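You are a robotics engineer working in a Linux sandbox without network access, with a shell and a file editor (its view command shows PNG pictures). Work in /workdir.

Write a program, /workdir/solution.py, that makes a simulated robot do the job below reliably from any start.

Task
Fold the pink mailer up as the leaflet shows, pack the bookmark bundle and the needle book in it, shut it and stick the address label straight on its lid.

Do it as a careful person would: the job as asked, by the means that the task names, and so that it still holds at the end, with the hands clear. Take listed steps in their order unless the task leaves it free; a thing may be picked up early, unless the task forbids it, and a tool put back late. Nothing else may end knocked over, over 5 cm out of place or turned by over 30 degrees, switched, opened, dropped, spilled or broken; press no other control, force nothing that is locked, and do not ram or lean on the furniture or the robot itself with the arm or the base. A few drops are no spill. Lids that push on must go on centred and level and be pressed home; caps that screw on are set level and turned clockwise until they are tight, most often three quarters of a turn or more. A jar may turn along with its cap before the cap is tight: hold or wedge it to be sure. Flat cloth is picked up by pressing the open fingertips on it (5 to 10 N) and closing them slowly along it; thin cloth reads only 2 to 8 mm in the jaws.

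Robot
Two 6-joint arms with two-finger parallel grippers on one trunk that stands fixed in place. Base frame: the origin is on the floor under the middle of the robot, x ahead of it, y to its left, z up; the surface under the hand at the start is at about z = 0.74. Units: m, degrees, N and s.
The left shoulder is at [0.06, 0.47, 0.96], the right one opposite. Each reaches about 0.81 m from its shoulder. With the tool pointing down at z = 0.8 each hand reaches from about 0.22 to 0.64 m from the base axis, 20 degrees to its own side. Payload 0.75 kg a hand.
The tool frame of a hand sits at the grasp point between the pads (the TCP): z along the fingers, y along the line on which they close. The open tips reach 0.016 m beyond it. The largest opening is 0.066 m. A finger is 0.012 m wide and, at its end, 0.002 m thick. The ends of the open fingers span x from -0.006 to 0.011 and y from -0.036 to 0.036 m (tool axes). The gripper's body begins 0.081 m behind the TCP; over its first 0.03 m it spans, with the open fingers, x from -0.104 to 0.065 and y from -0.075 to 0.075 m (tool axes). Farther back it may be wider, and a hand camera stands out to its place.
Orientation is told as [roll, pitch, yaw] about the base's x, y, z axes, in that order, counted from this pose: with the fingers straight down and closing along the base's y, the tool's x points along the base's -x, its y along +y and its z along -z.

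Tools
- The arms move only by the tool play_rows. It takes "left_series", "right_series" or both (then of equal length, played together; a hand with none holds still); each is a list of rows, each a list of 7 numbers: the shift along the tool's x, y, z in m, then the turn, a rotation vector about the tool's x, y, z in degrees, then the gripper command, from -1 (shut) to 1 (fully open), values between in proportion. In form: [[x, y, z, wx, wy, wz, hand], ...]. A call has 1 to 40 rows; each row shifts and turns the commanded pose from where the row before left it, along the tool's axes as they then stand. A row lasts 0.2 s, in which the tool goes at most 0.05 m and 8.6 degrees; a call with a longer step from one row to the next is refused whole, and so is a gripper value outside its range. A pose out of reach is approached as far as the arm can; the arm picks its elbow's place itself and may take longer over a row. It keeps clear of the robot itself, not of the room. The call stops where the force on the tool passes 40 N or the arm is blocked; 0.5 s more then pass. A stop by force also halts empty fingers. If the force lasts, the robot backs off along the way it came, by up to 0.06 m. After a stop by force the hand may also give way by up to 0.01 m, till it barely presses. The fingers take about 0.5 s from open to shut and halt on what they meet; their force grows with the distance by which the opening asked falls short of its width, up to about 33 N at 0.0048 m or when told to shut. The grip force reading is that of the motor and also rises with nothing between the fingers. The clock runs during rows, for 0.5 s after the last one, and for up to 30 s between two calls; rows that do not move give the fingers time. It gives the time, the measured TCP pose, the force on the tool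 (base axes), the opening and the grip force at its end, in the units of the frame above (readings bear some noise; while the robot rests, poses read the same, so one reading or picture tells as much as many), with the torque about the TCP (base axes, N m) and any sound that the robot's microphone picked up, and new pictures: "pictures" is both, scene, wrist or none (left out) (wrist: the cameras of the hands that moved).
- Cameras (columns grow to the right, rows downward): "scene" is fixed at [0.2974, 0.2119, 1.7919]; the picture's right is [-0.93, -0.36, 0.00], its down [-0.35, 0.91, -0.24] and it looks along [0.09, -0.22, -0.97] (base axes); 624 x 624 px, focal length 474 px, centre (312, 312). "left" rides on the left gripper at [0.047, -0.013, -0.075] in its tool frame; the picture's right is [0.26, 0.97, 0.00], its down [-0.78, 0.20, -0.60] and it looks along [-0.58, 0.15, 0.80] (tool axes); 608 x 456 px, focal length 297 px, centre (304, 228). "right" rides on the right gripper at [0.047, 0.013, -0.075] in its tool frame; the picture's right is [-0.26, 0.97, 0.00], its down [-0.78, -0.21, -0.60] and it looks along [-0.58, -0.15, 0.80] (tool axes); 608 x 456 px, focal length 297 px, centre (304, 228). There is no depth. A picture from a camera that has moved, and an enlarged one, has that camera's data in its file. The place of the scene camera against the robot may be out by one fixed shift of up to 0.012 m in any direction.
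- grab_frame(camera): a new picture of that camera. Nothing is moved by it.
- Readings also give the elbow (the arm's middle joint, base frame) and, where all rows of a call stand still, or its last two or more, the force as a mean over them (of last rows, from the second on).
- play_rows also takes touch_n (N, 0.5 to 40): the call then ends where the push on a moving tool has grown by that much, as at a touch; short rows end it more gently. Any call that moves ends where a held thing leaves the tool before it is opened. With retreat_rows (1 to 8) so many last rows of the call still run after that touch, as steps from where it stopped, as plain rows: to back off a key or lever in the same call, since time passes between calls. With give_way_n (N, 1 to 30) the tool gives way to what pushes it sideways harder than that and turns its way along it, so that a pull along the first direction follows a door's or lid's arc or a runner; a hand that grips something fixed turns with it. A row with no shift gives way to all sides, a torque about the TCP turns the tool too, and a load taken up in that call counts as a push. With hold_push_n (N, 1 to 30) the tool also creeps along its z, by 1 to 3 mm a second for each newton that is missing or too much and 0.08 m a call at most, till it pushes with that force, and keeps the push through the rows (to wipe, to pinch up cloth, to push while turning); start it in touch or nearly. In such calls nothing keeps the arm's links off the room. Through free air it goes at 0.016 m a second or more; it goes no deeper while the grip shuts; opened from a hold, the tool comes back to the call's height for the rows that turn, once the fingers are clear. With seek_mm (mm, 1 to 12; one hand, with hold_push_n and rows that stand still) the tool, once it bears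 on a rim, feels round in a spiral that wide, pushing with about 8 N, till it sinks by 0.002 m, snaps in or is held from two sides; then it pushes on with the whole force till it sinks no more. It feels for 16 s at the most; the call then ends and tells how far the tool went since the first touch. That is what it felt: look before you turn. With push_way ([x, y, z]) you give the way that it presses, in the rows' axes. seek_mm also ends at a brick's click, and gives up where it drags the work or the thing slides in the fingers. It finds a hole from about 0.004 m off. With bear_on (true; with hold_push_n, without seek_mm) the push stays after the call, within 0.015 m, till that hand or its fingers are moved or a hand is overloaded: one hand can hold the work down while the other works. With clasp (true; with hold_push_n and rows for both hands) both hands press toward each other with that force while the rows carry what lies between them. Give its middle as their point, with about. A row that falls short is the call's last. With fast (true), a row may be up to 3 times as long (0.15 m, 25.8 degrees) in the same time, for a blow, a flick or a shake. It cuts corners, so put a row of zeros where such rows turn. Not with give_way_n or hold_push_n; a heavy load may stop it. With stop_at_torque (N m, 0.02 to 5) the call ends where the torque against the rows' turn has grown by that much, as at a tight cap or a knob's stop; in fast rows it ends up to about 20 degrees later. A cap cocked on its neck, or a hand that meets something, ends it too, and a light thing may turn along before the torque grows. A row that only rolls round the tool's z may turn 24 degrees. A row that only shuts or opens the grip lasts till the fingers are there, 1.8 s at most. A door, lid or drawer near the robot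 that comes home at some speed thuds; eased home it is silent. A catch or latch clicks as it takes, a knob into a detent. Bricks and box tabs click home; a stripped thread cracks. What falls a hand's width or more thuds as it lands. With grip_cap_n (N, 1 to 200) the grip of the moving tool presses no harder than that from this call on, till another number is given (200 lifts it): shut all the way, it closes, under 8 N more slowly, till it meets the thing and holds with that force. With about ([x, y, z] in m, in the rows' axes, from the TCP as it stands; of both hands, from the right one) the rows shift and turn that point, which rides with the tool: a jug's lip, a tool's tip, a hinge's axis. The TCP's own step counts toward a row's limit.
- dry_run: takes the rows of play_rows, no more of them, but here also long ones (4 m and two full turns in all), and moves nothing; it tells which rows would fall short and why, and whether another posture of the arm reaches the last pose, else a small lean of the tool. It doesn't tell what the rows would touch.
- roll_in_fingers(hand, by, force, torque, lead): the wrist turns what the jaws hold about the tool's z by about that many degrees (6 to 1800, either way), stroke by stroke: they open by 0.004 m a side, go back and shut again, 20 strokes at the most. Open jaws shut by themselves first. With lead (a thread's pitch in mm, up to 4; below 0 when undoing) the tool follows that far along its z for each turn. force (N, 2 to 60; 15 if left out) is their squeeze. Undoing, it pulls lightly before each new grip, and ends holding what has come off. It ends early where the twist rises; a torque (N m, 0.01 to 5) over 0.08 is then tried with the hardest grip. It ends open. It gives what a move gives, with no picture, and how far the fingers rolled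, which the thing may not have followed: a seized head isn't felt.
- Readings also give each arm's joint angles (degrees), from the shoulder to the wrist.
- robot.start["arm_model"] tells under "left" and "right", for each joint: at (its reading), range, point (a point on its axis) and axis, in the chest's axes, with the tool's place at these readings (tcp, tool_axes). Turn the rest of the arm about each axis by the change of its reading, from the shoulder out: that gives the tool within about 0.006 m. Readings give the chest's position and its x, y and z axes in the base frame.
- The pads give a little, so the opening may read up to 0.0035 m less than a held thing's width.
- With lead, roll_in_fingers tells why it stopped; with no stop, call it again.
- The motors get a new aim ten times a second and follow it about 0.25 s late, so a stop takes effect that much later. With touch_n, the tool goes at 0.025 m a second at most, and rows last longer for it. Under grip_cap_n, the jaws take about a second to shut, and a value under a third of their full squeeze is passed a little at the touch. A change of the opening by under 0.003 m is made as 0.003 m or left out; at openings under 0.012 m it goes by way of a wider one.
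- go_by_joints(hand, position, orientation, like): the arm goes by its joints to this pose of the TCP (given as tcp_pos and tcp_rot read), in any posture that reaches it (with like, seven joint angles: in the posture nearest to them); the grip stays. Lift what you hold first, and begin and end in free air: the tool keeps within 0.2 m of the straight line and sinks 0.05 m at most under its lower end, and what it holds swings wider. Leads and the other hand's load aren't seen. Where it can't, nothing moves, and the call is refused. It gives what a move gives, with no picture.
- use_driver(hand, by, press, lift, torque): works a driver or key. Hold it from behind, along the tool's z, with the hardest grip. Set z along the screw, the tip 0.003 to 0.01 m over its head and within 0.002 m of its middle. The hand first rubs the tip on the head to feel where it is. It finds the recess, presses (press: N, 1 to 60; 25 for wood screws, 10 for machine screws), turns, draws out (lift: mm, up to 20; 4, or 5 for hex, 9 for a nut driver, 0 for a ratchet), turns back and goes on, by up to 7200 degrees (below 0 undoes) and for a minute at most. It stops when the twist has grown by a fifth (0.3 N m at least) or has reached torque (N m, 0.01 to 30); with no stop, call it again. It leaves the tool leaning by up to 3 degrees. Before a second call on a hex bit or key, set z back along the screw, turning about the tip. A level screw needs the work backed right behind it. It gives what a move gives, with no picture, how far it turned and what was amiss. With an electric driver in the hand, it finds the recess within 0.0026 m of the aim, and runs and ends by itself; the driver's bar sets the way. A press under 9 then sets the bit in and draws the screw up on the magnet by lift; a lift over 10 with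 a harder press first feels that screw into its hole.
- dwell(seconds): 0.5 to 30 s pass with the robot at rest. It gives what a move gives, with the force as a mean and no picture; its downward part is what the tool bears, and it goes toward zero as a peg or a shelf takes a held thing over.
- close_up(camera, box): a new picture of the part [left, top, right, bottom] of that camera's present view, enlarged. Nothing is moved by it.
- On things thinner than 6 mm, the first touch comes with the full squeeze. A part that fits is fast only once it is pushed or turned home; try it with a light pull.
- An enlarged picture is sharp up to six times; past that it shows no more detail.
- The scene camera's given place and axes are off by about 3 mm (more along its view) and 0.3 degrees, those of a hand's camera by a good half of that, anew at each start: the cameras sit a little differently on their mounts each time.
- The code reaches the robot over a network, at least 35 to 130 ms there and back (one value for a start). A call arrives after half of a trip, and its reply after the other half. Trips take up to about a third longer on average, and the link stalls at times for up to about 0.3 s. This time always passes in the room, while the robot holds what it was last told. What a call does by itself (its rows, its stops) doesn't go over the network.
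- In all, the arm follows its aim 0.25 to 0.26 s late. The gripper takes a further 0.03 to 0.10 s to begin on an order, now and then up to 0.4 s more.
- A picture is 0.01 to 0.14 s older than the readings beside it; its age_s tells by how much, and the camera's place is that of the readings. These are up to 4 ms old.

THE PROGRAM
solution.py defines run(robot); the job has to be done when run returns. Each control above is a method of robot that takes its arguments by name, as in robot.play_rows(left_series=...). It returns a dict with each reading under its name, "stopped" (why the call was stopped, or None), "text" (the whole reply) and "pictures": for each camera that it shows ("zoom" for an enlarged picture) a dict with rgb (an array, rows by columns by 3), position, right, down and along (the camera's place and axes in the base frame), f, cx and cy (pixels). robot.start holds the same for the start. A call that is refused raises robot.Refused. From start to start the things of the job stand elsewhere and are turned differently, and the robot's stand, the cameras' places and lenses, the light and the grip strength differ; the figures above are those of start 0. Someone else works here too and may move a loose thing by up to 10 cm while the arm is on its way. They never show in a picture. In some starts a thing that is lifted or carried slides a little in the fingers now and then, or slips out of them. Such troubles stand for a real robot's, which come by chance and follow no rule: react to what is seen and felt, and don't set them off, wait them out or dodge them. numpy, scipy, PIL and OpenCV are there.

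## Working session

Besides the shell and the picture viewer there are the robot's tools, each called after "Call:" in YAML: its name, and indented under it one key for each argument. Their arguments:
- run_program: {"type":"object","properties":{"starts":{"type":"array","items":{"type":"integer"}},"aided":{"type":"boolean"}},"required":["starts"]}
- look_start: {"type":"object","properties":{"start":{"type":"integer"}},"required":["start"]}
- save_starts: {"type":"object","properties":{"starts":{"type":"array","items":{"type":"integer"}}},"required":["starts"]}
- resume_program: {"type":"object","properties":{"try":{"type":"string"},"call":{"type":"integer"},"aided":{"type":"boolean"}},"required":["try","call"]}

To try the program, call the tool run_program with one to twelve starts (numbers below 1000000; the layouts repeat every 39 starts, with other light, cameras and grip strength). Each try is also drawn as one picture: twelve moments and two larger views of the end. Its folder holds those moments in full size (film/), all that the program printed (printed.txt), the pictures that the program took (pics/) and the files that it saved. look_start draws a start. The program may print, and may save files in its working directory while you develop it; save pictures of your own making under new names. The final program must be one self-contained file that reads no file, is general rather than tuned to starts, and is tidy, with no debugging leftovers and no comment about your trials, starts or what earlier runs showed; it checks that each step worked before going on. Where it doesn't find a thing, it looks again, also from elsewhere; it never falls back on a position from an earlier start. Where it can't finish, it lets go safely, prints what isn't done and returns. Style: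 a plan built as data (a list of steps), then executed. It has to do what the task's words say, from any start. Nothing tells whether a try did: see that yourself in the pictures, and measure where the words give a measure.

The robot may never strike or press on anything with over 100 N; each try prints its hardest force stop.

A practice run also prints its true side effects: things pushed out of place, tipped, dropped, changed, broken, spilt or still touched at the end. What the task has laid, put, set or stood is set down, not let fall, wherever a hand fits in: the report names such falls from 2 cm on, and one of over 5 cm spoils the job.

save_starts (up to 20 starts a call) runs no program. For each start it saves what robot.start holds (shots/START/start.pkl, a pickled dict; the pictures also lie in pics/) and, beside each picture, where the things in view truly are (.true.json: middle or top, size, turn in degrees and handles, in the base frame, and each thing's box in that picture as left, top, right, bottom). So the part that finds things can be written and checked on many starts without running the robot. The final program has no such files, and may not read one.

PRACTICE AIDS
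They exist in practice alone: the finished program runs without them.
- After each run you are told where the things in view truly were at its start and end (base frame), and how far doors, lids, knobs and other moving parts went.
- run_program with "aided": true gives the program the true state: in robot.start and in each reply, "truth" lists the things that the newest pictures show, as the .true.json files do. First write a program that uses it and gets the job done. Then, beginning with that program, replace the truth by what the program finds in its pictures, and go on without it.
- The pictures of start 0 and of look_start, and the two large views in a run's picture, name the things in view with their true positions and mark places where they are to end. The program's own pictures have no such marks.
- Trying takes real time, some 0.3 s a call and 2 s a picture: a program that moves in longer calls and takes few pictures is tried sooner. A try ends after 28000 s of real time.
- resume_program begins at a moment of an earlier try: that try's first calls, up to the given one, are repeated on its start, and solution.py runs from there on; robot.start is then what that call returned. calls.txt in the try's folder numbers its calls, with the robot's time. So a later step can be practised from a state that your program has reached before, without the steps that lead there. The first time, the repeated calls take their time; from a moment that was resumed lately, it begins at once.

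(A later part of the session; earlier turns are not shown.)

```bash
cd /workdir && ls && wc -l src/* && cat src/h_pack.py
```

```text
build.py
dev
final.py
fk.sh
last.sh
mk.sh
pics
runs
shots
solution.py
src
start0
tmp
tr.sh
   91 src/a_geom.py
  143 src/b_arms.py
   35 src/c_mailer.py
  102 src/d_room.py
  181 src/e_vision.py
   98 src/ee_find.py
  101 src/f_hold.py
  233 src/g_fold.py
  152 src/h_pack.py
   31 src/i_plan.py
 1167 total
## Packing and shutting
Load=namedtuple('Load','name grip origin')  # grip: the pose of the fingertips in the thing's frame
def item_grip(tilt): return shift(0,0,-12)@Ry(tilt)@hand((0,0,0),-EZ,EY,EX)
def way_in(M,name,grip,turn):
    """The way of a hand that brings a thing over the left wall and down into the mailer."""
    floor=ITEMS[name].floor; spots=[(-165,-43,99),(-40,-38,95),(0,-14,91),(0,-3,floor+46),(0,2,floor+21)]
    return [M@shift(*spot)@Rx(6)@Rz(turn)@grip for spot in spots]
def set_out(rig):
    """Leaves the mailer where it can be packed, shut and labelled, with both hands off it."""
    M=np.eye(4); work=[('left',way_in(M,'needle book',item_grip(0),180)[1:]),('left',shut_poses(M,rig.folds)[::3])]
    lay=lay_way(M,corner_grip(0,1)); make_room(rig,[*work,('right',[*lay,moved(lay[-1],M,0,-35,-6)])],'right')
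    for h in HANDS: park(rig,h)
def is_set_out(rig):
    look(rig,'lid'); return not any(arm.holds for arm in rig.arm.values())
def pack(rig,name):
    """Takes a thing by its long sides and sets it down in the mailer."""
    h='left'; arm=rig.arm[h]; size=ITEMS[name].size; opening=min(66,size[1]+16); park(rig,h); look(rig,'lid'); item=find_item(rig,name)
    card=cKDTree(at(rig.mailer,card_points(rig.folds)))
    def rate(option):
        grip=item_grip(option[0]); T=item@Rz(option[1])@grip
        return min(ease(rig,h,[up(T,95),T],card,'tray')[0],ease(rig,h,way_in(rig.mailer,name,grip,option[2]))[0])
    _,(tilt,turn,turn_in)=first_good([(tilt,turn,turn_in) for tilt in(0,12,-12,24,-24) for turn in(0,180) for turn_in in(180,0)],rate)
    grip=item_grip(tilt); item=item@Rz(turn); travel(rig,h,up(item@grip,60),ease(rig,h,[up(item@grip,95),item@grip])[1],opening,[up(item@grip,35)]); rig.settle(h)
    item=look_again(rig,h,name,item); T=item@grip; rig.move(h,up(T,20),free=True); rig.move(h,T,speed=30)
    if arm.lag()[2]<-5: raise Trouble(f'a finger came down on something beside the {name}')
    pinch(rig,h,size[1]-1,name,slack=3.5,wait=1,grip_cap_n=25); arm.carries=Load(name,grip,item)
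    rig.move(h,up(T,95),speed=80); check_grip(rig,h); look(rig,'lid'); way=way_in(rig.mailer,name,grip,turn_in)
    rig.move(h,Swing(arm.solve(way[0],bend=ease(rig,h,way)[1])),free=True); check_grip(rig,h); look(rig)
    way=way_in(rig.mailer,name,grip_now(rig,h),turn_in); rig.move(h,*way[1:3],speed=80,free=True); check_grip(rig,h); rig.move(h,*way[3:],speed=40)
    if arm.lag()[2]<-13: raise Trouble(f'the {name} does not go down into the mailer')
    arm.carries=None; unpinch(rig,h,size[1]+5,*[moved(way[4],rig.mailer,*d) for d in((0,-4,20),(0,-22,80-ITEMS[name].floor))],speed=40)
def grip_now(rig,h):
    """The grip on a carried thing, which may have slid along the fingers."""
    arm=rig.arm[h]; load=arm.carries; expected=arm.tip()@inv(load.grip); now,seen=search_thing([view_from(rig,h)],load.name,expected,24,0); slid=(inv(expected)@now)[0,3]; dev('in hand',round(seen,2),round(slid,1))
    return shift(-slid*(seen>.35),0,0)@load.grip
def is_packed(rig,name):
    size,floor=ITEMS[name]; plane=rig.mailer@shift(0,0,floor+size[2]); T,seen=search_thing(take_views(rig,around(plane,110),['left']),name,plane,56,90)
    corners=at(inv(rig.mailer)@T,CORNERS*size/2); dev('packed',round(seen,2),np.abs(corners[:,:2]).max(0).round())
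    return seen>.3 and np.all(np.abs(corners[:,:2])<(92,60))
def check_grip(rig,h):
    arm=rig.arm[h]
    if abs(arm.opening-arm.held_width)>4:
        name=arm.carries.name; arm.carries=None; unpinch(rig,h,66); raise Trouble(f'the {name} slipped out of the fingers')
def put_back(rig,h):
    """Sets a carried thing down where it was taken."""
    arm=rig.arm[h]; load=arm.carries; T=load.origin@load.grip; here=arm.goal()
    rig.move(h,up(here,max(0,TABLE+95-here[2,3]))); travel(rig,h,up(T,95),then=[up(T,30)]); rig.move(h,up(T,2),speed=30)
    arm.carries=None; unpinch(rig,h,66,up(T,70))
def on_lid(lid,tuck,name,d):
    """The point on the outside of the lid or its tuck flap that lies d beyond the crease between them."""
    return at(folded(name,{'back':90,'lid':lid,'tuck':tuck}),(2,209.9+d,0))
def lid_touch(M,point,slope,offset):
    R=Rx(slope)[:3,:3]; return posed(M,-1,point+5.8*sind(25)*R[:,2],R@lean(25,0),R@EY,-EX,offset)
def straddle(M,lid,tuck,slope=None,width=58):
    """One fingertip lies on the tuck flap; the other one on the lid, unless a slope of the hand is given."""
    point=on_lid(lid,tuck,'tuck',38); span=on_lid(lid,tuck,'lid',-34)-point
    if slope is None: slope,width=atan2d(span[2],span[1]),np.linalg.norm(span)
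    return To(lid_touch(M,point,slope,-width/2),width,(0,0,-np.interp(lid,[0,50,70],[5,8,12])))
SHUT_KEYS=[(-15,88,0),(0,90,-6),(12,90,-12),(25,91),(35,95),(45,102),(52,109),(57,113),(63,113),(69,112)]
PUSH_HOME=[(74,50,30,14),(80,56,18,17),(86,58,8,19),(91,58,3,18)]  # the lid's angle, the opening, the slope, the push
def shut_keys(folds):
    """The keys that are still to go from where the lid and its tuck flap stand."""
    lid,tuck=folds['lid'],folds['tuck']; slope=[np.interp(lid,[-15,12],[0,-12])]*int(lid<18)
    return [(lid,tuck,*slope),(lid+3,tuck+12,*slope)]+[key for key in SHUT_KEYS if key[0]>lid+6]
def shut_poses(M,folds):
    poses=[straddle(M,*key).pose for key in shut_keys(folds)]; return [moved(poses[0],M,0,12,22),*poses]
def shut(rig):
    """Draws the lid down by its tuck flap, steers the flap behind the front wall and pushes the lid home."""
    h='left'; arm=rig.arm[h]
    park(rig,'right'); look(rig,'lid','tuck'); approach(rig,h,shut_poses(rig.mailer,rig.folds),58,'lid','tuck')
    rig.move(h,*shut_poses(rig.mailer,rig.folds)[:2],free=True)
    for key in shut_keys(rig.folds)[1:]:
        rig.folds.update(lid=key[0],tuck=key[1]); rig.move(h,straddle(rig.mailer,*key),speed=30,turn=20); dev('lid',key[:2],angles=('lid','tuck'),force=h,when=key[0] in(0,35,57,69))
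        if key[0] in(35,57): look(rig,slack=2)
    for lid,width,slope,push in PUSH_HOME:
        rig.folds.update(lid=lid,tuck=180-lid); T=lid_touch(rig.mailer,on_lid(lid,0,'lid',-31),slope,width/2)
        rig.move(h,To(T,width,-push*(rig.mailer@Rx(lid/2-45))[:3,2]),speed=25,wait=1); dev('home',lid,angles=('lid','tuck'),force=h)
        if arm.lag()[2]<-10: break
    rig.move(h,Push(0),up(arm.goal(),70))
def is_shut(rig):
    look(rig,'lid',slack=10); return rig.folds['lid']>86
## The label
LABEL_SPOT=shift(20,2,60)  # where the leaflet shows it
HINGE=-11.5  # the line about which the label's free edge bends up
DROOP=7  # by how much the label hangs lower than the fingers point
CREEP=shift(0,4,0)@Rz(-2)  # how the label shifts as it lies down
def corner_grip(swing,flip):
    """The pads lie on the faces of the label's right front corner."""
    R=Rz(swing)[:3,:3]; return hand((30,-22,0),R@EY,EZ,flip*R@EX)
def tilted(pitch,y=HINGE): return shift(0,y,0)@Rx(-pitch)@shift(0,-y,0)
def peel_way(label,grip,pitch):
    """The lower pad, sloping by pitch, rises under the free edge and bends it up against the upper pad."""
    def under(bend,width,z=0): return To(label@shift(0,23.5*(cosd(pitch)-cosd(bend)),23.5*(sind(bend)-sind(pitch))+z)@tilted(pitch)@shift(0,0,width/2)@grip,width)
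    start=under(0,50,-7)
    return [To(back(start.pose,30),50),start]+[under(share*pitch,width) for share,width in((0,50),(.25,40),(.5,28),(.75,16),(1,6),(1,0))]
def lay_way(M,grip,pitch=40):
    """The label comes down on its far edge, and then lies down flat up to the corner that is held."""
    return [M@LABEL_SPOT@inv(CREEP)@shift(0,0,z)@tilted(pitch,y)@grip for z,y in((45,35),(20,35),(0,35),(0,HINGE))]
def peel_label(rig):
    h='right'; arm=rig.arm[h]
    for x in HANDS: park(rig,x)
    look(rig); label=find_label(rig)
    def poses(grip,pitch): way=peel_way(label,grip,pitch); return [way[0].pose,way[1].pose,way[-1].pose,up(way[-1].pose,85)]
    def rate(option):
        grip=corner_grip(*option[:2]); return min(ease(rig,h,poses(grip,option[2]),touch='feeder')[0],ease(rig,h,lay_way(rig.mailer,grip))[0])
    rating,(swing,flip,pitch)=first_good([(swing,flip,pitch) for pitch in(50,55,45,60,40,65,35,70) for swing in(0,-20,20) for flip in(1,-1)],rate)
    dev('label plan',round(rating),swing,flip,pitch)
    grip=corner_grip(swing,flip); start=poses(grip,pitch)[0]; travel(rig,h,up(start,15),ease(rig,h,poses(grip,pitch),touch='feeder')[1],50,[start]); rig.settle(h)
    label=look_again(rig,h,'label',label); way=peel_way(label,grip,pitch); rig.move(h,*way[:2],speed=30,free=True); rig.move(h,*way[2:],Grip(0,4),speed=20)
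    dev('label pinch',round(arm.opening,1)); arm.carries=Load('label',grip,label); rig.move(h,up(way[-1].pose,20),speed=30); rig.move(h,up(way[-1].pose,85))
def label_is_held(rig):
    """Brings the label over the lid, where the other hand sees how it lies in the fingers."""
    h='right'; arm=rig.arm[h]
    if not arm.carries: return False
    way=lay_way(rig.mailer,arm.carries.grip); travel(rig,h,way[0],ease(rig,h,way)[1]); rig.settle(h); expected=arm.tip()@inv(arm.carries.grip)@tilted(DROOP)
    peer(rig,'left',expected); label,seen=search_thing(take_views(rig,around(expected,90),['left']),'label',expected,16,20); dev('label held',round(seen,2),diff(expected,label))
    length,angle=apart(expected,label); label=between(expected,label,.5 if length<7 and angle<4 else 1)@tilted(-DROOP)
    if seen>.55: arm.carries=arm.carries._replace(grip=inv(label)@arm.tip())
    if seen<.3: arm.carries=None
    return arm.carries is not None
def lay_label(rig):
    h='right'; look(rig,slack=10); way=lay_way(rig.mailer,rig.arm[h].carries.grip); rig.move(h,*way[:2],free=True); rig.settle(h); look(rig)
    way=lay_way(rig.mailer,rig.arm[h].carries.grip); rig.move(h,way[1],free=True); rig.move(h,*way[2:],speed=20,wait=2)
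def label_is_laid(rig): return rig.arm['right'].tip()[2,3]<TABLE+75
def dab(rig,points,force):
    """Presses the label down at these points with the left fingertips, and stays on the last one."""
    h='left'; other=rig.arm['right']; busy=cKDTree(arm_points(other.h,other.q+other.offset,12))
    def poses(leaning): return [stand(rig.mailer@LABEL_SPOT,-1,(x,y,0),*leaning) for x,y in points]
    def rate(leaning): return ease(rig,h,[up(poses(leaning)[0],40),*poses(leaning)],busy,width=0)[0]
    rating,leaning=first_good([(tilt,azimuth,roll) for roll in(90,-90,0) for tilt in(20,28,35,44,10) for azimuth in(15,35,0,-30)],rate); dev('dab',round(rating),leaning)
    way=poses(leaning); let_go(rig,h); travel(rig,h,up(way[0],40),ease(rig,h,[up(way[0],40),*way])[1],0)
    for T in way[:-1]: rig.move(h,up(T,12),T,Push(force),Grip(0,2),Push(0),up(T,12),speed=50)
    rig.move(h,up(way[-1],12),way[-1],Push(force+3),speed=50); rig.arm[h].holds='label'
def leave_label(rig):
    """The glue clings to the lower finger, so the other hand sticks the label down while that one slides out."""
    h='right'; arm=rig.arm[h]
    if arm.carries:
        dab(rig,[(-30,23),(0,23),(30,23),(-30,0),(8,7)],9); T=lay_way(rig.mailer,arm.carries.grip)[-1]; T=T@shift(0,6*np.sign(T[2,1]),0)
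        rig.move(h,To(T,12),Grip(12,2),speed=20); arm.carries=None
        for d in(6,12,20,35): rig.move(h,moved(T,rig.mailer,0,-d,0),speed=20,wait=2)
        rig.move(h,up(arm.goal(),40))
    park(rig,h); let_go(rig,'left')
def label_is_on(rig):
    peer(rig,'left',rig.mailer@LABEL_SPOT,260); look(rig,slack=10); spot=rig.mailer@LABEL_SPOT
    label,seen=search_thing(take_views(rig,around(spot,90),['left']),'label',spot,32,30); dev('label on',round(seen,2),diff(spot,label))
    return seen>.4 and np.all(np.abs(at(inv(rig.mailer)@label,CORNERS*(45,35,0))[:,:2])<(88,54))
def rub_label(rig):
    """Presses the label down all over, from its middle outward."""
    dab(rig,[(0,0),(-30,0),(-30,23),(0,23),(30,23),(30,0),(30,-23),(0,-23),(-30,-23)],9); let_go(rig,'left')
def stand_clear(rig):
    for h in HANDS: park(rig,h)
def is_clear(rig): return all(np.linalg.norm(arm.tip()[:3,3]-rig.mailer[:3,3])>200 for arm in rig.arm.values())
```

```bash
cd /workdir && cat src/a_geom.py src/b_arms.py src/d_room.py src/i_plan.py
```

```text
"""Folds the pink mailer, packs it, shuts it and sticks the address label on its lid.

Lengths are in mm, angles in degrees, forces in N; a pose is a 4 x 4 matrix. The mailer's frame lies on the table
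under the middle of its base, with X to its right and Y toward its lid. The job is the list PLAN at the end.
"""
import re
from collections import namedtuple
import cv2
import numpy as np
from scipy.optimize import least_squares
from scipy.spatial import cKDTree
from scipy.spatial.transform import Rotation
## Poses
EX,EY,EZ=np.eye(3)
DOWN=np.diag([-1.,1,-1])
def sind(a): return np.sin(np.radians(a))
def cosd(a): return np.cos(np.radians(a))
def atan2d(y,x): return np.degrees(np.arctan2(y,x))
def wrap(a): return (a+180)%360-180
def unit(v): return np.array(v,float)/np.linalg.norm(v)
def pose(p=(0,0,0),R=None):
    T=np.eye(4); T[:3,3]=p
    if R is not None: T[:3,:3]=R
    return T
def shift(x,y,z): return pose((x,y,z))
def Rx(a): c,n=cosd(a),sind(a); return np.array([[1,0,0,0],[0,c,-n,0],[0,n,c,0],[0,0,0,1.]])
def Ry(a): c,n=cosd(a),sind(a); return np.array([[c,0,n,0],[0,1,0,0],[-n,0,c,0],[0,0,0,1.]])
def Rz(a): c,n=cosd(a),sind(a); return np.array([[c,-n,0,0],[n,c,0,0],[0,0,1,0],[0,0,0,1.]])
def rotation(vector): return cv2.Rodrigues(np.radians(np.array(vector,float)))[0]
def rotvec(R): return Rotation.from_matrix(R).as_rotvec(degrees=True)
def twist(x): return pose(x[:3],rotation(x[3:6]))
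def inv(T): return pose(-T[:3,:3].T@T[:3,3],T[:3,:3].T)
def at(T,points): return np.asarray(points,float)@T[:3,:3].T+T[:3,3]
def yaw_of(T): return atan2d(T[1,0],T[0,0])
def between(A,B,t): return pose(A[:3,3]*(1-t)+B[:3,3]*t,A[:3,:3]@rotation(t*rotvec(A[:3,:3].T@B[:3,:3])))
def apart(A,B):
    """The distance and the angle between two poses."""
    return np.linalg.norm(A[:3,3]-B[:3,3]),np.degrees(np.arccos(np.clip((np.sum(A[:3,:3]*B[:3,:3])-1)/2,-1,1)))
def up(T,d): return shift(0,0,d)@T
def back(T,d): return T@shift(0,0,-d)
def moved(T,frame,*d):
    """T shifted by d along the axes of frame."""
    return pose(frame[:3,:3]@d)@T
def hand(point,along,closing,camera,offset=0):
    """The pose of the fingertips, with the big camera housing toward camera.

    The place that lies offset from their middle along the closing line is at point.
    """
    z=unit(along); y=unit(np.array(closing,float)-z*np.dot(closing,z)); T=pose(point,np.c_[np.cross(y,z),y,z])@shift(0,-offset,0)
    return T@Rz(180) if T[:3,0]@camera>0 else T
def lean(tilt,azimuth): return np.array([-sind(tilt)*cosd(azimuth),-sind(tilt)*sind(azimuth),-cosd(tilt)])
def outline(polygon,step):
    """Points along a polygon and its direction at each."""
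    points,ways=[],[]; polygon=np.array(polygon,float)
    for a,b in zip(polygon,np.roll(polygon,-1,0)):
        n=max(1,int(np.linalg.norm(b-a)/step)); points.append(a+np.outer((np.arange(n)+.5)/n,b-a)); ways.append(np.tile(unit(b-a),(n,1)))
    return np.vstack(points),np.vstack(ways)
## Arm kinematics
HANDS=('left','right')
SIDE={'left':-1,'right':1}
OTHER={'left':'right','right':'left'}
SHOULDER={'left':np.array([60.,470,960]),'right':np.array([60.,-470,960])}
UPPER,ELBOW,FORE,WRIST=300.,59.6,300.,199.8
LIMITS=np.array([[-175,175],[-104,70],[2,178],[-175,175],[-105,126],[-175,175.]])
TIP=shift(2.5,0,16)  # the middle of the fingertips, seen from the TCP
def read_pose(reply,h): return pose(np.array(reply[h+'_tcp_pos'])*1000,Rotation.from_euler('xyz',reply[h+'_tcp_rot'],degrees=True).as_matrix()@DOWN)
def read_joints(reply,h): sg=SIDE[h]; return np.array(reply[h+'_joint angles'])[[0,1,3,4,5,6]]*[sg,1,1,sg,1,sg]
def links(h,q):
    """The frames behind the six joints; the last one is the TCP's."""
    waist=pose(SHOULDER[h])@Rz(q[0]); upper=waist@Ry(q[1]); elbow=upper@shift(ELBOW,0,UPPER)@Ry(q[2]); fore=elbow@shift(0,0,FORE)@Rz(q[3]); wrist=fore@Ry(q[4])
    return waist,upper,elbow,fore,wrist,wrist@Rz(q[5])@shift(0,0,WRIST)
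def fk(h,q): return links(h,q)[5]
def jacobian(h,q,point):
    """The speed of a point of the hand and the axis of turn for each joint."""
    frames=links(h,q); axes=np.array([F[:3,k] for F,k in zip(frames,(2,1,1,2,1,2))])
    return np.cross(axes,point-np.array([F[:3,3] for F in frames])).T,axes.T
def ik(h,T):
    """The two postures that put the TCP at T, with the wrist bent either way; none if it is too far."""
    w=T[:3,3]-WRIST*T[:3,2]-SHOULDER[h]; reach=np.linalg.norm(w); upper=np.hypot(UPPER,ELBOW); kink=atan2d(ELBOW,UPPER)
    if not 50<reach<upper+FORE-.5: return []
    bend=np.degrees(np.arccos((reach**2-upper**2-FORE**2)/(2*upper*FORE)))
    arm=[atan2d(w[1],w[0]),atan2d(np.hypot(w[0],w[1]),w[2])-atan2d(FORE*sind(bend),upper+FORE*cosd(bend))-kink,bend+kink]
    R=(Rz(arm[0])@Ry(arm[1]+arm[2]))[:3,:3].T@T[:3,:3]
    a,b,c=atan2d(R[1,2],R[0,2]),atan2d(np.hypot(R[0,2],R[1,2]),R[2,2]),atan2d(R[2,1],-R[2,0])
    return [np.array([*arm,a,b,c]),np.array([*arm,wrap(a+180),-b,wrap(c+180)])]
def refine(h,T,q):
    """The posture next to q that puts the TCP at T."""
    for _ in range(3):
        F=fk(h,q); speed,axes=jacobian(h,q,F[:3,3]); J=np.vstack([np.radians(speed),3*axes]); miss=np.r_[T[:3,3]-F[:3,3],3*rotvec(T[:3,:3]@F[:3,:3].T)]
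        q=q+np.linalg.solve(J.T@J+.05*np.eye(6),J.T@miss)
    return q
## Driving the soft arms
PLAY=np.array([.13,.60,.35,.12,.12,.10])  # how far friction lets each joint trail its command
STIFFNESS=np.radians([150,530,450,156,74,21.])*1000  # N mm a degree
class Trouble(Exception):
    """A step went otherwise than it should."""
class OutOfReach(Trouble):
    """An arm cannot take a pose."""
# A way is a list of poses and of these. What is left out stays as it is.
To=namedtuple('To','pose width force',defaults=(None,None))
Swing=namedtuple('Swing','posture')
Grip=namedtuple('Grip','width rows',defaults=(3,))
Push=namedtuple('Push','down')
class Arm:
    """One arm. Its posture reads q, is wanted at q_wanted and is commanded to q_told."""
    def __init__(s,h,reply):
        s.h=h; s.offset=s.usual_offset=np.zeros(6); s.mount=np.eye(4); s.heading=np.zeros(6); s.holds=None; s.carries=None; s.held_width=0; s.told=[]; s.q_expected=None
        s.read(reply); s.width=s.opening; s.resync()
    def read(s,reply): s.q=refine(s.h,read_pose(reply,s.h),read_joints(reply,s.h)); s.opening=reply[s.h+'_opening']*1000
    def resync(s): s.q_told=s.q.copy(); s.q_wanted=s.q.copy(); s.force=np.zeros(3)
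    def tip(s,q=None): return fk(s.h,(s.q if q is None else q)+s.offset)@TIP
    def goal(s): return s.tip(s.q_wanted)
    def lag(s): return (s.goal()-s.tip())[:3,3]
    def is_gripping(s): return s.opening>s.width+2.5
    def correct(s,change):
        """Takes note that in this posture the hand is truly off by change."""
        q=s.q+s.offset; s.offset=refine(s.h,change@fk(s.h,q),q)-s.q
    def lacking(s,way):
        """The push along way that would take the fingertips to where they are wanted."""
        J=way@jacobian(s.h,s.q+s.offset,s.tip()[:3,3])[0]; return way@s.lag()/np.radians(J@(J/STIFFNESS))
    def solve(s,T,near=None,bend=0):
        """The posture for a pose of the fingertips: with the wrist bent that way, or else next to near."""
        found=[q-s.offset for q in ik(s.h,T@inv(TIP))]; found=[q for q in found if np.all(q>LIMITS[:,0]+1.5) and np.all(q<LIMITS[:,1]-1.5)]
        if not found: raise OutOfReach(f'the {s.h} hand cannot reach {T[:3,3].round()}')
        near=s.q_wanted if near is None else near
        return min(found,key=lambda q:-bend*q[4] if bend else np.abs(q-near).sum())
    def swing(s,start,end):
        """Postures from start to end, a row apart. The forearm rolls only while the wrist is bent."""
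        t=np.linspace(0,1,101); fine=start+np.outer(t,end-start)
        share=np.cumsum(np.minimum(np.abs(fine[:,4]),20)**2+1); roll=start[3]+(end[3]-start[3])*(share-share[0])/(share[-1]-share[0])
        fine[:,5]=np.clip(fine[:,5]+fine[:,3]-roll,-173,173); fine[:,3]=roll
        tips=[s.tip(q) for q in fine[::10]]; gaps=np.array([apart(A,B) for A,B in zip(tips,tips[1:])])
        rows=np.r_[0,np.cumsum(np.max([gaps[:,0]/35,gaps[:,1]/6.5,np.abs(np.diff(fine[::10],axis=0)).max(1)/9],0))]+t[::10]*1e-6
        picks=np.interp(np.linspace(0,rows[-1],int(rows[-1])+2)[1:],rows,t[::10])
        return np.array([np.interp(picks,t,joint) for joint in fine.T]).T
    def line(s,q,end,speed,turn):
        """Postures along the straight line from q to the pose end, each with its share of the way."""
        start=s.tip(q); length,angle=apart(start,end); n=np.ceil(max(length/(speed*.2),angle/(turn*.2),1)); t=0
        while t<1-1e-9:
            step=min(1/n,1-t)
            while np.abs((ahead:=s.solve(between(start,end,t+step),q))-q).max()>=9:
                step/=2
                if step<.02/n: raise OutOfReach(f'the {s.h} wrist cannot follow to {end[:3,3].round()}')
            t,q=t+step,ahead
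            yield t,q
    def plan(s,way,speed,turn):
        """The posture, opening and force for each row of a way."""
        states=[(s.q_wanted,s.width,s.force)]
        for part in way:
            q,width,force=states[-1]
            if isinstance(part,Grip): states+=[(q,part.width,force)]*part.rows
            elif isinstance(part,Push): states+=[(q,width,force*(1-t)-t*part.down*EZ) for t in (1/3,2/3,1)]
            elif isinstance(part,Swing): states+=[(x,width,force) for x in s.swing(q,part.posture)]
            else:
                part=part if isinstance(part,To) else To(part)
                wider=0 if part.width is None else part.width-width; end=force if part.force is None else np.array(part.force,float)
                states+=[(x,width+t*wider,force*(1-t)+t*end) for t,x in s.line(q,part.pose,speed,turn)]
        return states[1:]
    def rows(s,states):
        """The rows that lead the soft, sticky joints through these states."""
        rows=[]; s.q_expected=s.q.copy(); s.told=[]
        for q,width,force in states:
            load=jacobian(s.h,q+s.offset,s.tip(q)[:3,3])[0].T@force/STIFFNESS
            change=np.where(np.abs(q-s.q_wanted)>.03,q-s.q_wanted,load) if force.any() else q-s.q_expected
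            moving=np.abs(change)>(.005 if force.any() else .03)
            s.heading=np.where(moving,np.sign(change),s.heading); s.q_expected=np.where(moving,q,s.q_expected)
            told=q+PLAY*s.heading+load; start=fk(s.h,s.q_told); length,angle=apart(start,fk(s.h,told)); excess=max(length/48,angle/8.3)
            if excess>1: told=s.q_told+(told-s.q_told)*.97/excess
            step=inv(start)@fk(s.h,told)
            rows.append(np.r_[step[:3,3]/1000,rotvec(step[:3,:3]),np.clip(width/33-1,-1,1)].tolist())
            s.q_told,s.q_wanted,s.force,s.width=told,q,force,width; s.told.append(told)
        return rows
    def trim(s):
        """Learns from a move through free air how far the robot's command has drifted from q_told."""
        drift=between(np.eye(4),inv(fk(s.h,s.q_expected))@fk(s.h,s.q),.7); s.q_told=refine(s.h,fk(s.h,s.q_told)@drift,s.q_told)
class Rig:
    """The robot and what is known of the things before it."""
    def __init__(s,robot):
        s.robot=robot; s.arm={h:Arm(h,robot.start) for h in HANDS}; s.scene=robot.start['pictures']['scene']; s.scene_pose=camera_pose(s.scene)
        s.mailer=WORK_AREA; s.folds=dict.fromkeys(PANELS,0); s.things={}; s.far_end=575; s.clicked=False; s.locked=set()
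    def call(s,name,**arguments):
        try: reply=getattr(s.robot,name)(**arguments)
        except s.robot.Refused as reason: raise Trouble(f'the robot refused: {reason}') from None
        if 'left_tcp_pos' in reply:
            for arm in s.arm.values(): arm.read(reply)
        s.clicked|='click' in reply.get('text','')
        return reply
    def play(s,states,free=False,wait=0,**options):
        """Plays rows for one or both hands. Any stop lets both arms go slack, so their pushes are taken up again."""
        n=max(map(len,states.values()))+wait; states={h:x+x[-1:]*(n-len(x)) for h,x in states.items()}; done=breaks=0
        while done<n:
            reply=s.call('play_rows',**{h+'_series':s.arm[h].rows(x[done:done+40]) for h,x in states.items()},**options)
            stop,short=reply['stopped'],re.search(r'out of reach.*?row (\d+)',reply['text'])
            if not stop and not short: done+=40; continue
            breaks+=1
            if breaks>6 or (stop and 'left the tool' not in stop):
                for arm in s.arm.values(): arm.resync()
                raise Trouble('a hand was stopped')
            if stop:
                for arm in s.arm.values(): arm.q_told=arm.q.copy()
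                idle={h+'_series':arm.rows([(arm.q_wanted,arm.width,arm.force)]*2) for h,arm in s.arm.items() if h not in states}
                if idle: s.call('play_rows',**idle)
                done=min(done+int(re.search(r'row (\d+)',stop+' row 1')[1])-1,n-1)
            else:
                for h in states: s.arm[h].q_told=s.arm[h].told[int(short[1])-1]
                done+=int(short[1])
        for h in states:
            arm=s.arm[h]; length,angle=apart(arm.tip(),arm.goal())
            if length>45 or angle>15 or abs(arm.q[3]-arm.q_wanted[3])>100:
                dev('astray',arm.q.round(),arm.q_wanted.round()); arm.resync(); raise Trouble(f'the {h} hand is not where it was sent')
            if free and not arm.force.any(): arm.trim()
    def move(s,h,*way,speed=60,turn=25,**how):
        """Takes one hand along a way. Rows cannot tell which way a wrist is to bend, so the joints take that part."""
        arm=s.arm[h]; states=arm.plan(way,speed,turn)
        while True:
            bends=np.array([q[4] for q,_,_ in states])*np.sign(arm.q_wanted[4]); beyond=np.flatnonzero(bends<-7)
            if not len(beyond): return s.play({h:states},**how)
            before=np.flatnonzero(bends[:beyond[0]]>7); states,first=states[beyond[0]:],states[:before.max(initial=-1)+1]
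            if first: s.play({h:first},free=True)
            s.go_by_joints(h,states[0][0])
    def go_by_joints(s,h,q):
        arm=s.arm[h]; T=fk(h,q); sg=SIDE[h]; turn=Rotation.from_matrix(T[:3,:3]@DOWN).as_euler('xyz',degrees=True)
        reply=s.call('go_by_joints',hand=h,position=(T[:3,3]/1000).tolist(),orientation=turn.tolist(),like=np.insert(q*[sg,1,1,sg,1,sg],2,0).tolist()); arm.resync()
        dev('by joints',(arm.q-q).round(1))
        if reply['stopped']: raise Trouble(f'the {h} arm was stopped')
        arm.q_told,arm.q_wanted=q,q
    def settle(s,h):
        """Brings a free hand to rest where it is wanted."""
        arm=s.arm[h]
        for _ in range(4):
            s.move(h,Grip(arm.width,2),free=True); length,angle=apart(arm.tip(),arm.goal())
            if length<3 and angle<1: return
        dev('unsettled',h,round(length),round(angle,1))
        if length>10: raise Trouble(f'something is in the way of the {h} hand')
## Room for the hands
def shell(x,y,z,step=14):
    """Points on the faces of a box."""
    axes=[np.linspace(a,b,int((b-a)/step)+2) for a,b in(x,y,z)]; points=np.array(np.meshgrid(*axes)).reshape(3,-1).T
    return points[np.any([np.isin(points[:,i],axes[i][[0,-1]]) for i in range(3)],0)]
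def finger_points():
    points=[]
    for depth in(0,10,22,36,53,70,85):
        across=np.linspace(np.interp(depth,[0,75],[-5.8,-32]),np.interp(depth,[0,55,70],[5.8,16,26]),2+depth//30)
        points+=[(x,y,-depth) for x in across for y in(0,np.interp(depth,[0,53,70],[2.2,24,26]))]
    return np.array(points)
FINGER=finger_points()
BODY=np.vstack([shell((-32,20),(-77,77),(-117,-88)),shell((20,62),(-30,30),(-108,-83)),shell((-122,-60),(-27,27),(-155,-110)),shell((-30,26),(-28,28),(-235,-117),20)])
FOREARM=shell((-25,25),(-25,25),(-300,10),25)
PLATFORM=(shift(-130,0,825),np.array([300,700,40]))  # what the arms stand on: middle and half sizes
def fingers(width): one=FINGER+[0,max(width,0)/2,0]; return np.vstack([one,one*[1,-1,1]])
def arm_points(h,q,width):
    frames=links(h,q); return np.vstack([at(frames[5]@TIP,np.vstack([fingers(width),BODY])),at(frames[3],FOREARM)])
def box_room(box,points):
    d=np.abs(at(inv(box[0]),points))-box[1]; return (np.linalg.norm(np.maximum(d,0),axis=1)+np.minimum(d.max(1),0)).min()
def leaflet_room(rig,points):
    """The leaflet leans away from the far end of the work area."""
    return ((points-[rig.far_end,0,TABLE])@[-sind(60),0,cosd(60)]).min()
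def ease(rig,h,poses,avoid=None,touch=None,width=66):
    """Rates how much room and reach a hand has along these poses, and tells which way its wrist must bend.

    avoid holds further points to keep away from; touch names a thing that the fingers may meet.
    """
    poses=[x.pose if isinstance(x,To) else x for x in poses]
    path=[between(A,B,t) for A,B in zip(poses,poses[1:]) for t in(0,.25,.5,.75)]+poses[-1:]; postures=[ik(h,T@inv(TIP)) for T in path]
    if not all(postures): return -99,0
    q=np.array(postures)-rig.arm[h].offset
    spare=np.min([np.minimum(q-LIMITS[:,0],LIMITS[:,1]-q).min(2),np.abs(q[...,4])-10,(q[...,2]-25)/2],0).min(0)
    spare[np.abs(np.diff(q,axis=0,prepend=q[:1])).max((0,2))>90]=-50
    body,tips=[np.vstack([at(T,points) for T in path[::2]]) for points in(BODY,fingers(width))]
    room=[box_room(PLATFORM,body),2*(body[:,2].min()-TABLE),leaflet_room(rig,body)+25]+[box_room(box,body) for box in rig.things.values()]+[3*box_room(box,tips) for name,box in rig.things.items() if name!=touch]
    if avoid is not None: room.append(avoid.query(np.vstack([body,tips]),distance_upper_bound=60)[0].min()-8)
    way=np.argmax(np.minimum(spare,12)+4*(np.array([1,-1])*rig.arm[h].q_wanted[4]>0))
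    return min(2*spare.max(),*room),(1,-1)[way]
def first_good(options,rate,enough=16):
    """The rating and the first option that rates well enough, or else the best one."""
    best=(-np.inf,None)
    for option in options:
        rating=rate(option)
        if rating>=enough: return enough,option
        if rating>best[0]: best=rating,option
    return best
def place_for(rig,work):
    """A rating and a place for the mailer with room for work: pairs of a hand and poses in the mailer's frame."""
    card=card_points(rig.folds); best=[-np.inf]
    grid=[(x,y,yaw) for x in(370,355,385,340,305,290) for y in range(-100,221,10) for yaw in(-90,-100,-80,-110)]
    grid.sort(key=lambda p:2*abs(p[0]-370)+abs(p[1]-rig.mailer[1,3])+5*abs(p[2]+90))
    def rate(M,rating):
        for h,poses in work:
            if rating<=best[0]: break
            rating=min(rating,ease(rig,h,[M@T for T in poses])[0])
        best[0]=max(best[0],rating)
        return rating
    def card_room(M): return 3*min(leaflet_room(rig,at(M,card)),*[box_room(box,at(M,card)) for box in rig.things.values()])
    here=rate(rig.mailer,99)
    if here>=10: return 21,rig.mailer
    rating,place=first_good((on_table(*p) for p in grid),lambda M:rate(M,card_room(M)),20)
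    return (rating,place) if rating>here+3 else (here,rig.mailer)
def handier(rig,work):
    """The hand for which work(hand) finds the better place."""
    return max(HANDS,key=lambda h:place_for(rig,work(h))[0])
def room_test(rig,h):
    """A function that tells how far a posture of this arm keeps from everything."""
    other=rig.arm[OTHER[h]]; arm=cKDTree(arm_points(other.h,other.q_wanted+other.offset,other.opening))
    card=cKDTree(at(rig.mailer,card_points(rig.folds)))
    def room(q,width):
        points=arm_points(h,q+rig.arm[h].offset,width)
        return min(card.query(points,distance_upper_bound=40)[0].min(),arm.query(points,distance_upper_bound=60)[0].min()-15,points[:,2].min()-TABLE,leaflet_room(rig,points),
                   box_room(PLATFORM,points[:-len(FOREARM)]),*[box_room(box,points) for box in rig.things.values()])
    return room
def travel(rig,h,T,bend=0,width=None,then=()):
    """Takes a free hand to T by the shortest of some routes that keeps clear of everything."""
    arm=rig.arm[h]; arm.offset=arm.usual_offset; room=room_test(rig,h); outward=-SIDE[h]; width=arm.width if width is None else width
    start,end=arm.q_wanted,arm.solve(T,bend=bend)
    def exits(q):
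        yield []
        here=arm.tip(q)
        for way_out in(up(here,60),back(here,60),shift(0,60*outward,70)@here,shift(-50,40*outward,80)@here,up(back(here,70),80),shift(-30,130*outward,130)@here):
            try: near=arm.solve(way_out,q)
            except OutOfReach: continue
            if np.abs(near-q).max()<60: yield [near]
    def aside(q): return np.r_[-8*outward,-5,100,q[3:]]
    pairs=[(a,b) for a in exits(start) for b in exits(end)]
    routes=[[*a,*b,end] for a,b in pairs]+[[*a,aside((a or [start])[0]),aside((b or [end])[0]),*b,end] for a,b in pairs]
    routes.sort(key=lambda route:np.abs(np.diff([start,*route],axis=0)*[2,2,2,1,1,.5]).max(1).sum()+10*len(route))
    ends=[(arm.tip(q)[:3,3],room(q,width)-3) for q in(start,end)]; legs={}
    def needed(q): return min(25,*[there+.2*np.linalg.norm(arm.tip(q)[:3,3]-place) for place,there in ends])
    def margin(route):
        for a,b in zip([start,*route],route):
            key=a.tobytes()+b.tobytes()
            if key not in legs: legs[key]=min(room(q,width)-needed(q) for q in arm.swing(a,b))
            yield legs[key]
    spare,route=first_good(routes,lambda route:min(margin(route)),0)
    dev('tight way',h,round(spare),when=spare<0)
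    if width<arm.width: rig.move(h,Grip(width,2))
    if arm.is_gripping() and not arm.carries: raise Trouble(f'the {h} fingers have caught hold of something')
    rig.move(h,Grip(width,1),*map(Swing,route),*then,speed=100,free=True)
## The job
Step=namedtuple('Step','name do check arguments',defaults=((),))
def side_steps(h):
    return [Step(f'fold the {h} front ear in',fold_ear,ear_is_in,(h,'front')),Step(f'fold the {h} back ear in',fold_ear,ear_is_in,(h,'back')),
            Step(f'raise the {h} side',raise_side,side_is_raised,(h,)),Step(f'roll the {h} side in and lock it',lock_side,side_is_locked,(h,))]
PLAN=[Step('find the things',survey,is_surveyed),Step('raise the back wall',raise_back,lambda rig:wall_is_raised(rig,'back')),Step('stand the back wall up',stand_back,lambda rig:wall_stands(rig,'back')),
 Step('raise the front wall',raise_front,lambda rig:wall_is_raised(rig,'front')),Step('stand the front wall up',stand_front,lambda rig:wall_stands(rig,'front')),
 *side_steps('left'),*side_steps('right'),Step('bend the tuck flap',fold_tuck,tuck_is_bent),
 Step('fold the right wing in',fold_wing,wing_is_in,('right',)),Step('fold the left wing in',fold_wing,wing_is_in,('left',)),Step('set the mailer out for packing',set_out,is_set_out),
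 Step('pack the bookmark bundle',pack,is_packed,('bookmark bundle',)),Step('pack the needle book',pack,is_packed,('needle book',)),Step('shut the lid',shut,is_shut),
 Step('peel the label off its feeder',peel_label,label_is_held),Step('lay the label on the lid',lay_label,label_is_laid),Step('let go of the label',leave_label,label_is_on),Step('rub the label down',rub_label,label_is_on),Step('take the hands away',stand_clear,is_clear)]
TRIES=6
def attempt(rig,action,*arguments):
    """What the action returns; if it runs into trouble, the hands draw back and that is None."""
    try: return action(rig,*arguments)
    except Trouble as trouble:
        print(f'Trouble: {trouble}.'); dev('TROUBLE',trouble); withdraw(rig)
def carry_out(rig,step):
    """Repeats a step till its check finds it done."""
    for _ in range(TRIES):
        attempt(rig,step.do,*step.arguments)
        if attempt(rig,step.check,*step.arguments): return True
        dev('NOT DONE',step.name)
    return False
def run(robot):
    rig=Rig(robot)
    for number,step in enumerate(PLAN):
        if not carry_out(rig,step):
            withdraw(rig); attempt(rig,stand_clear); print('Not done: '+'; '.join(later.name for later in PLAN[number:-1])+'.')
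            return
        print(f'Done: {step.name}.')
```

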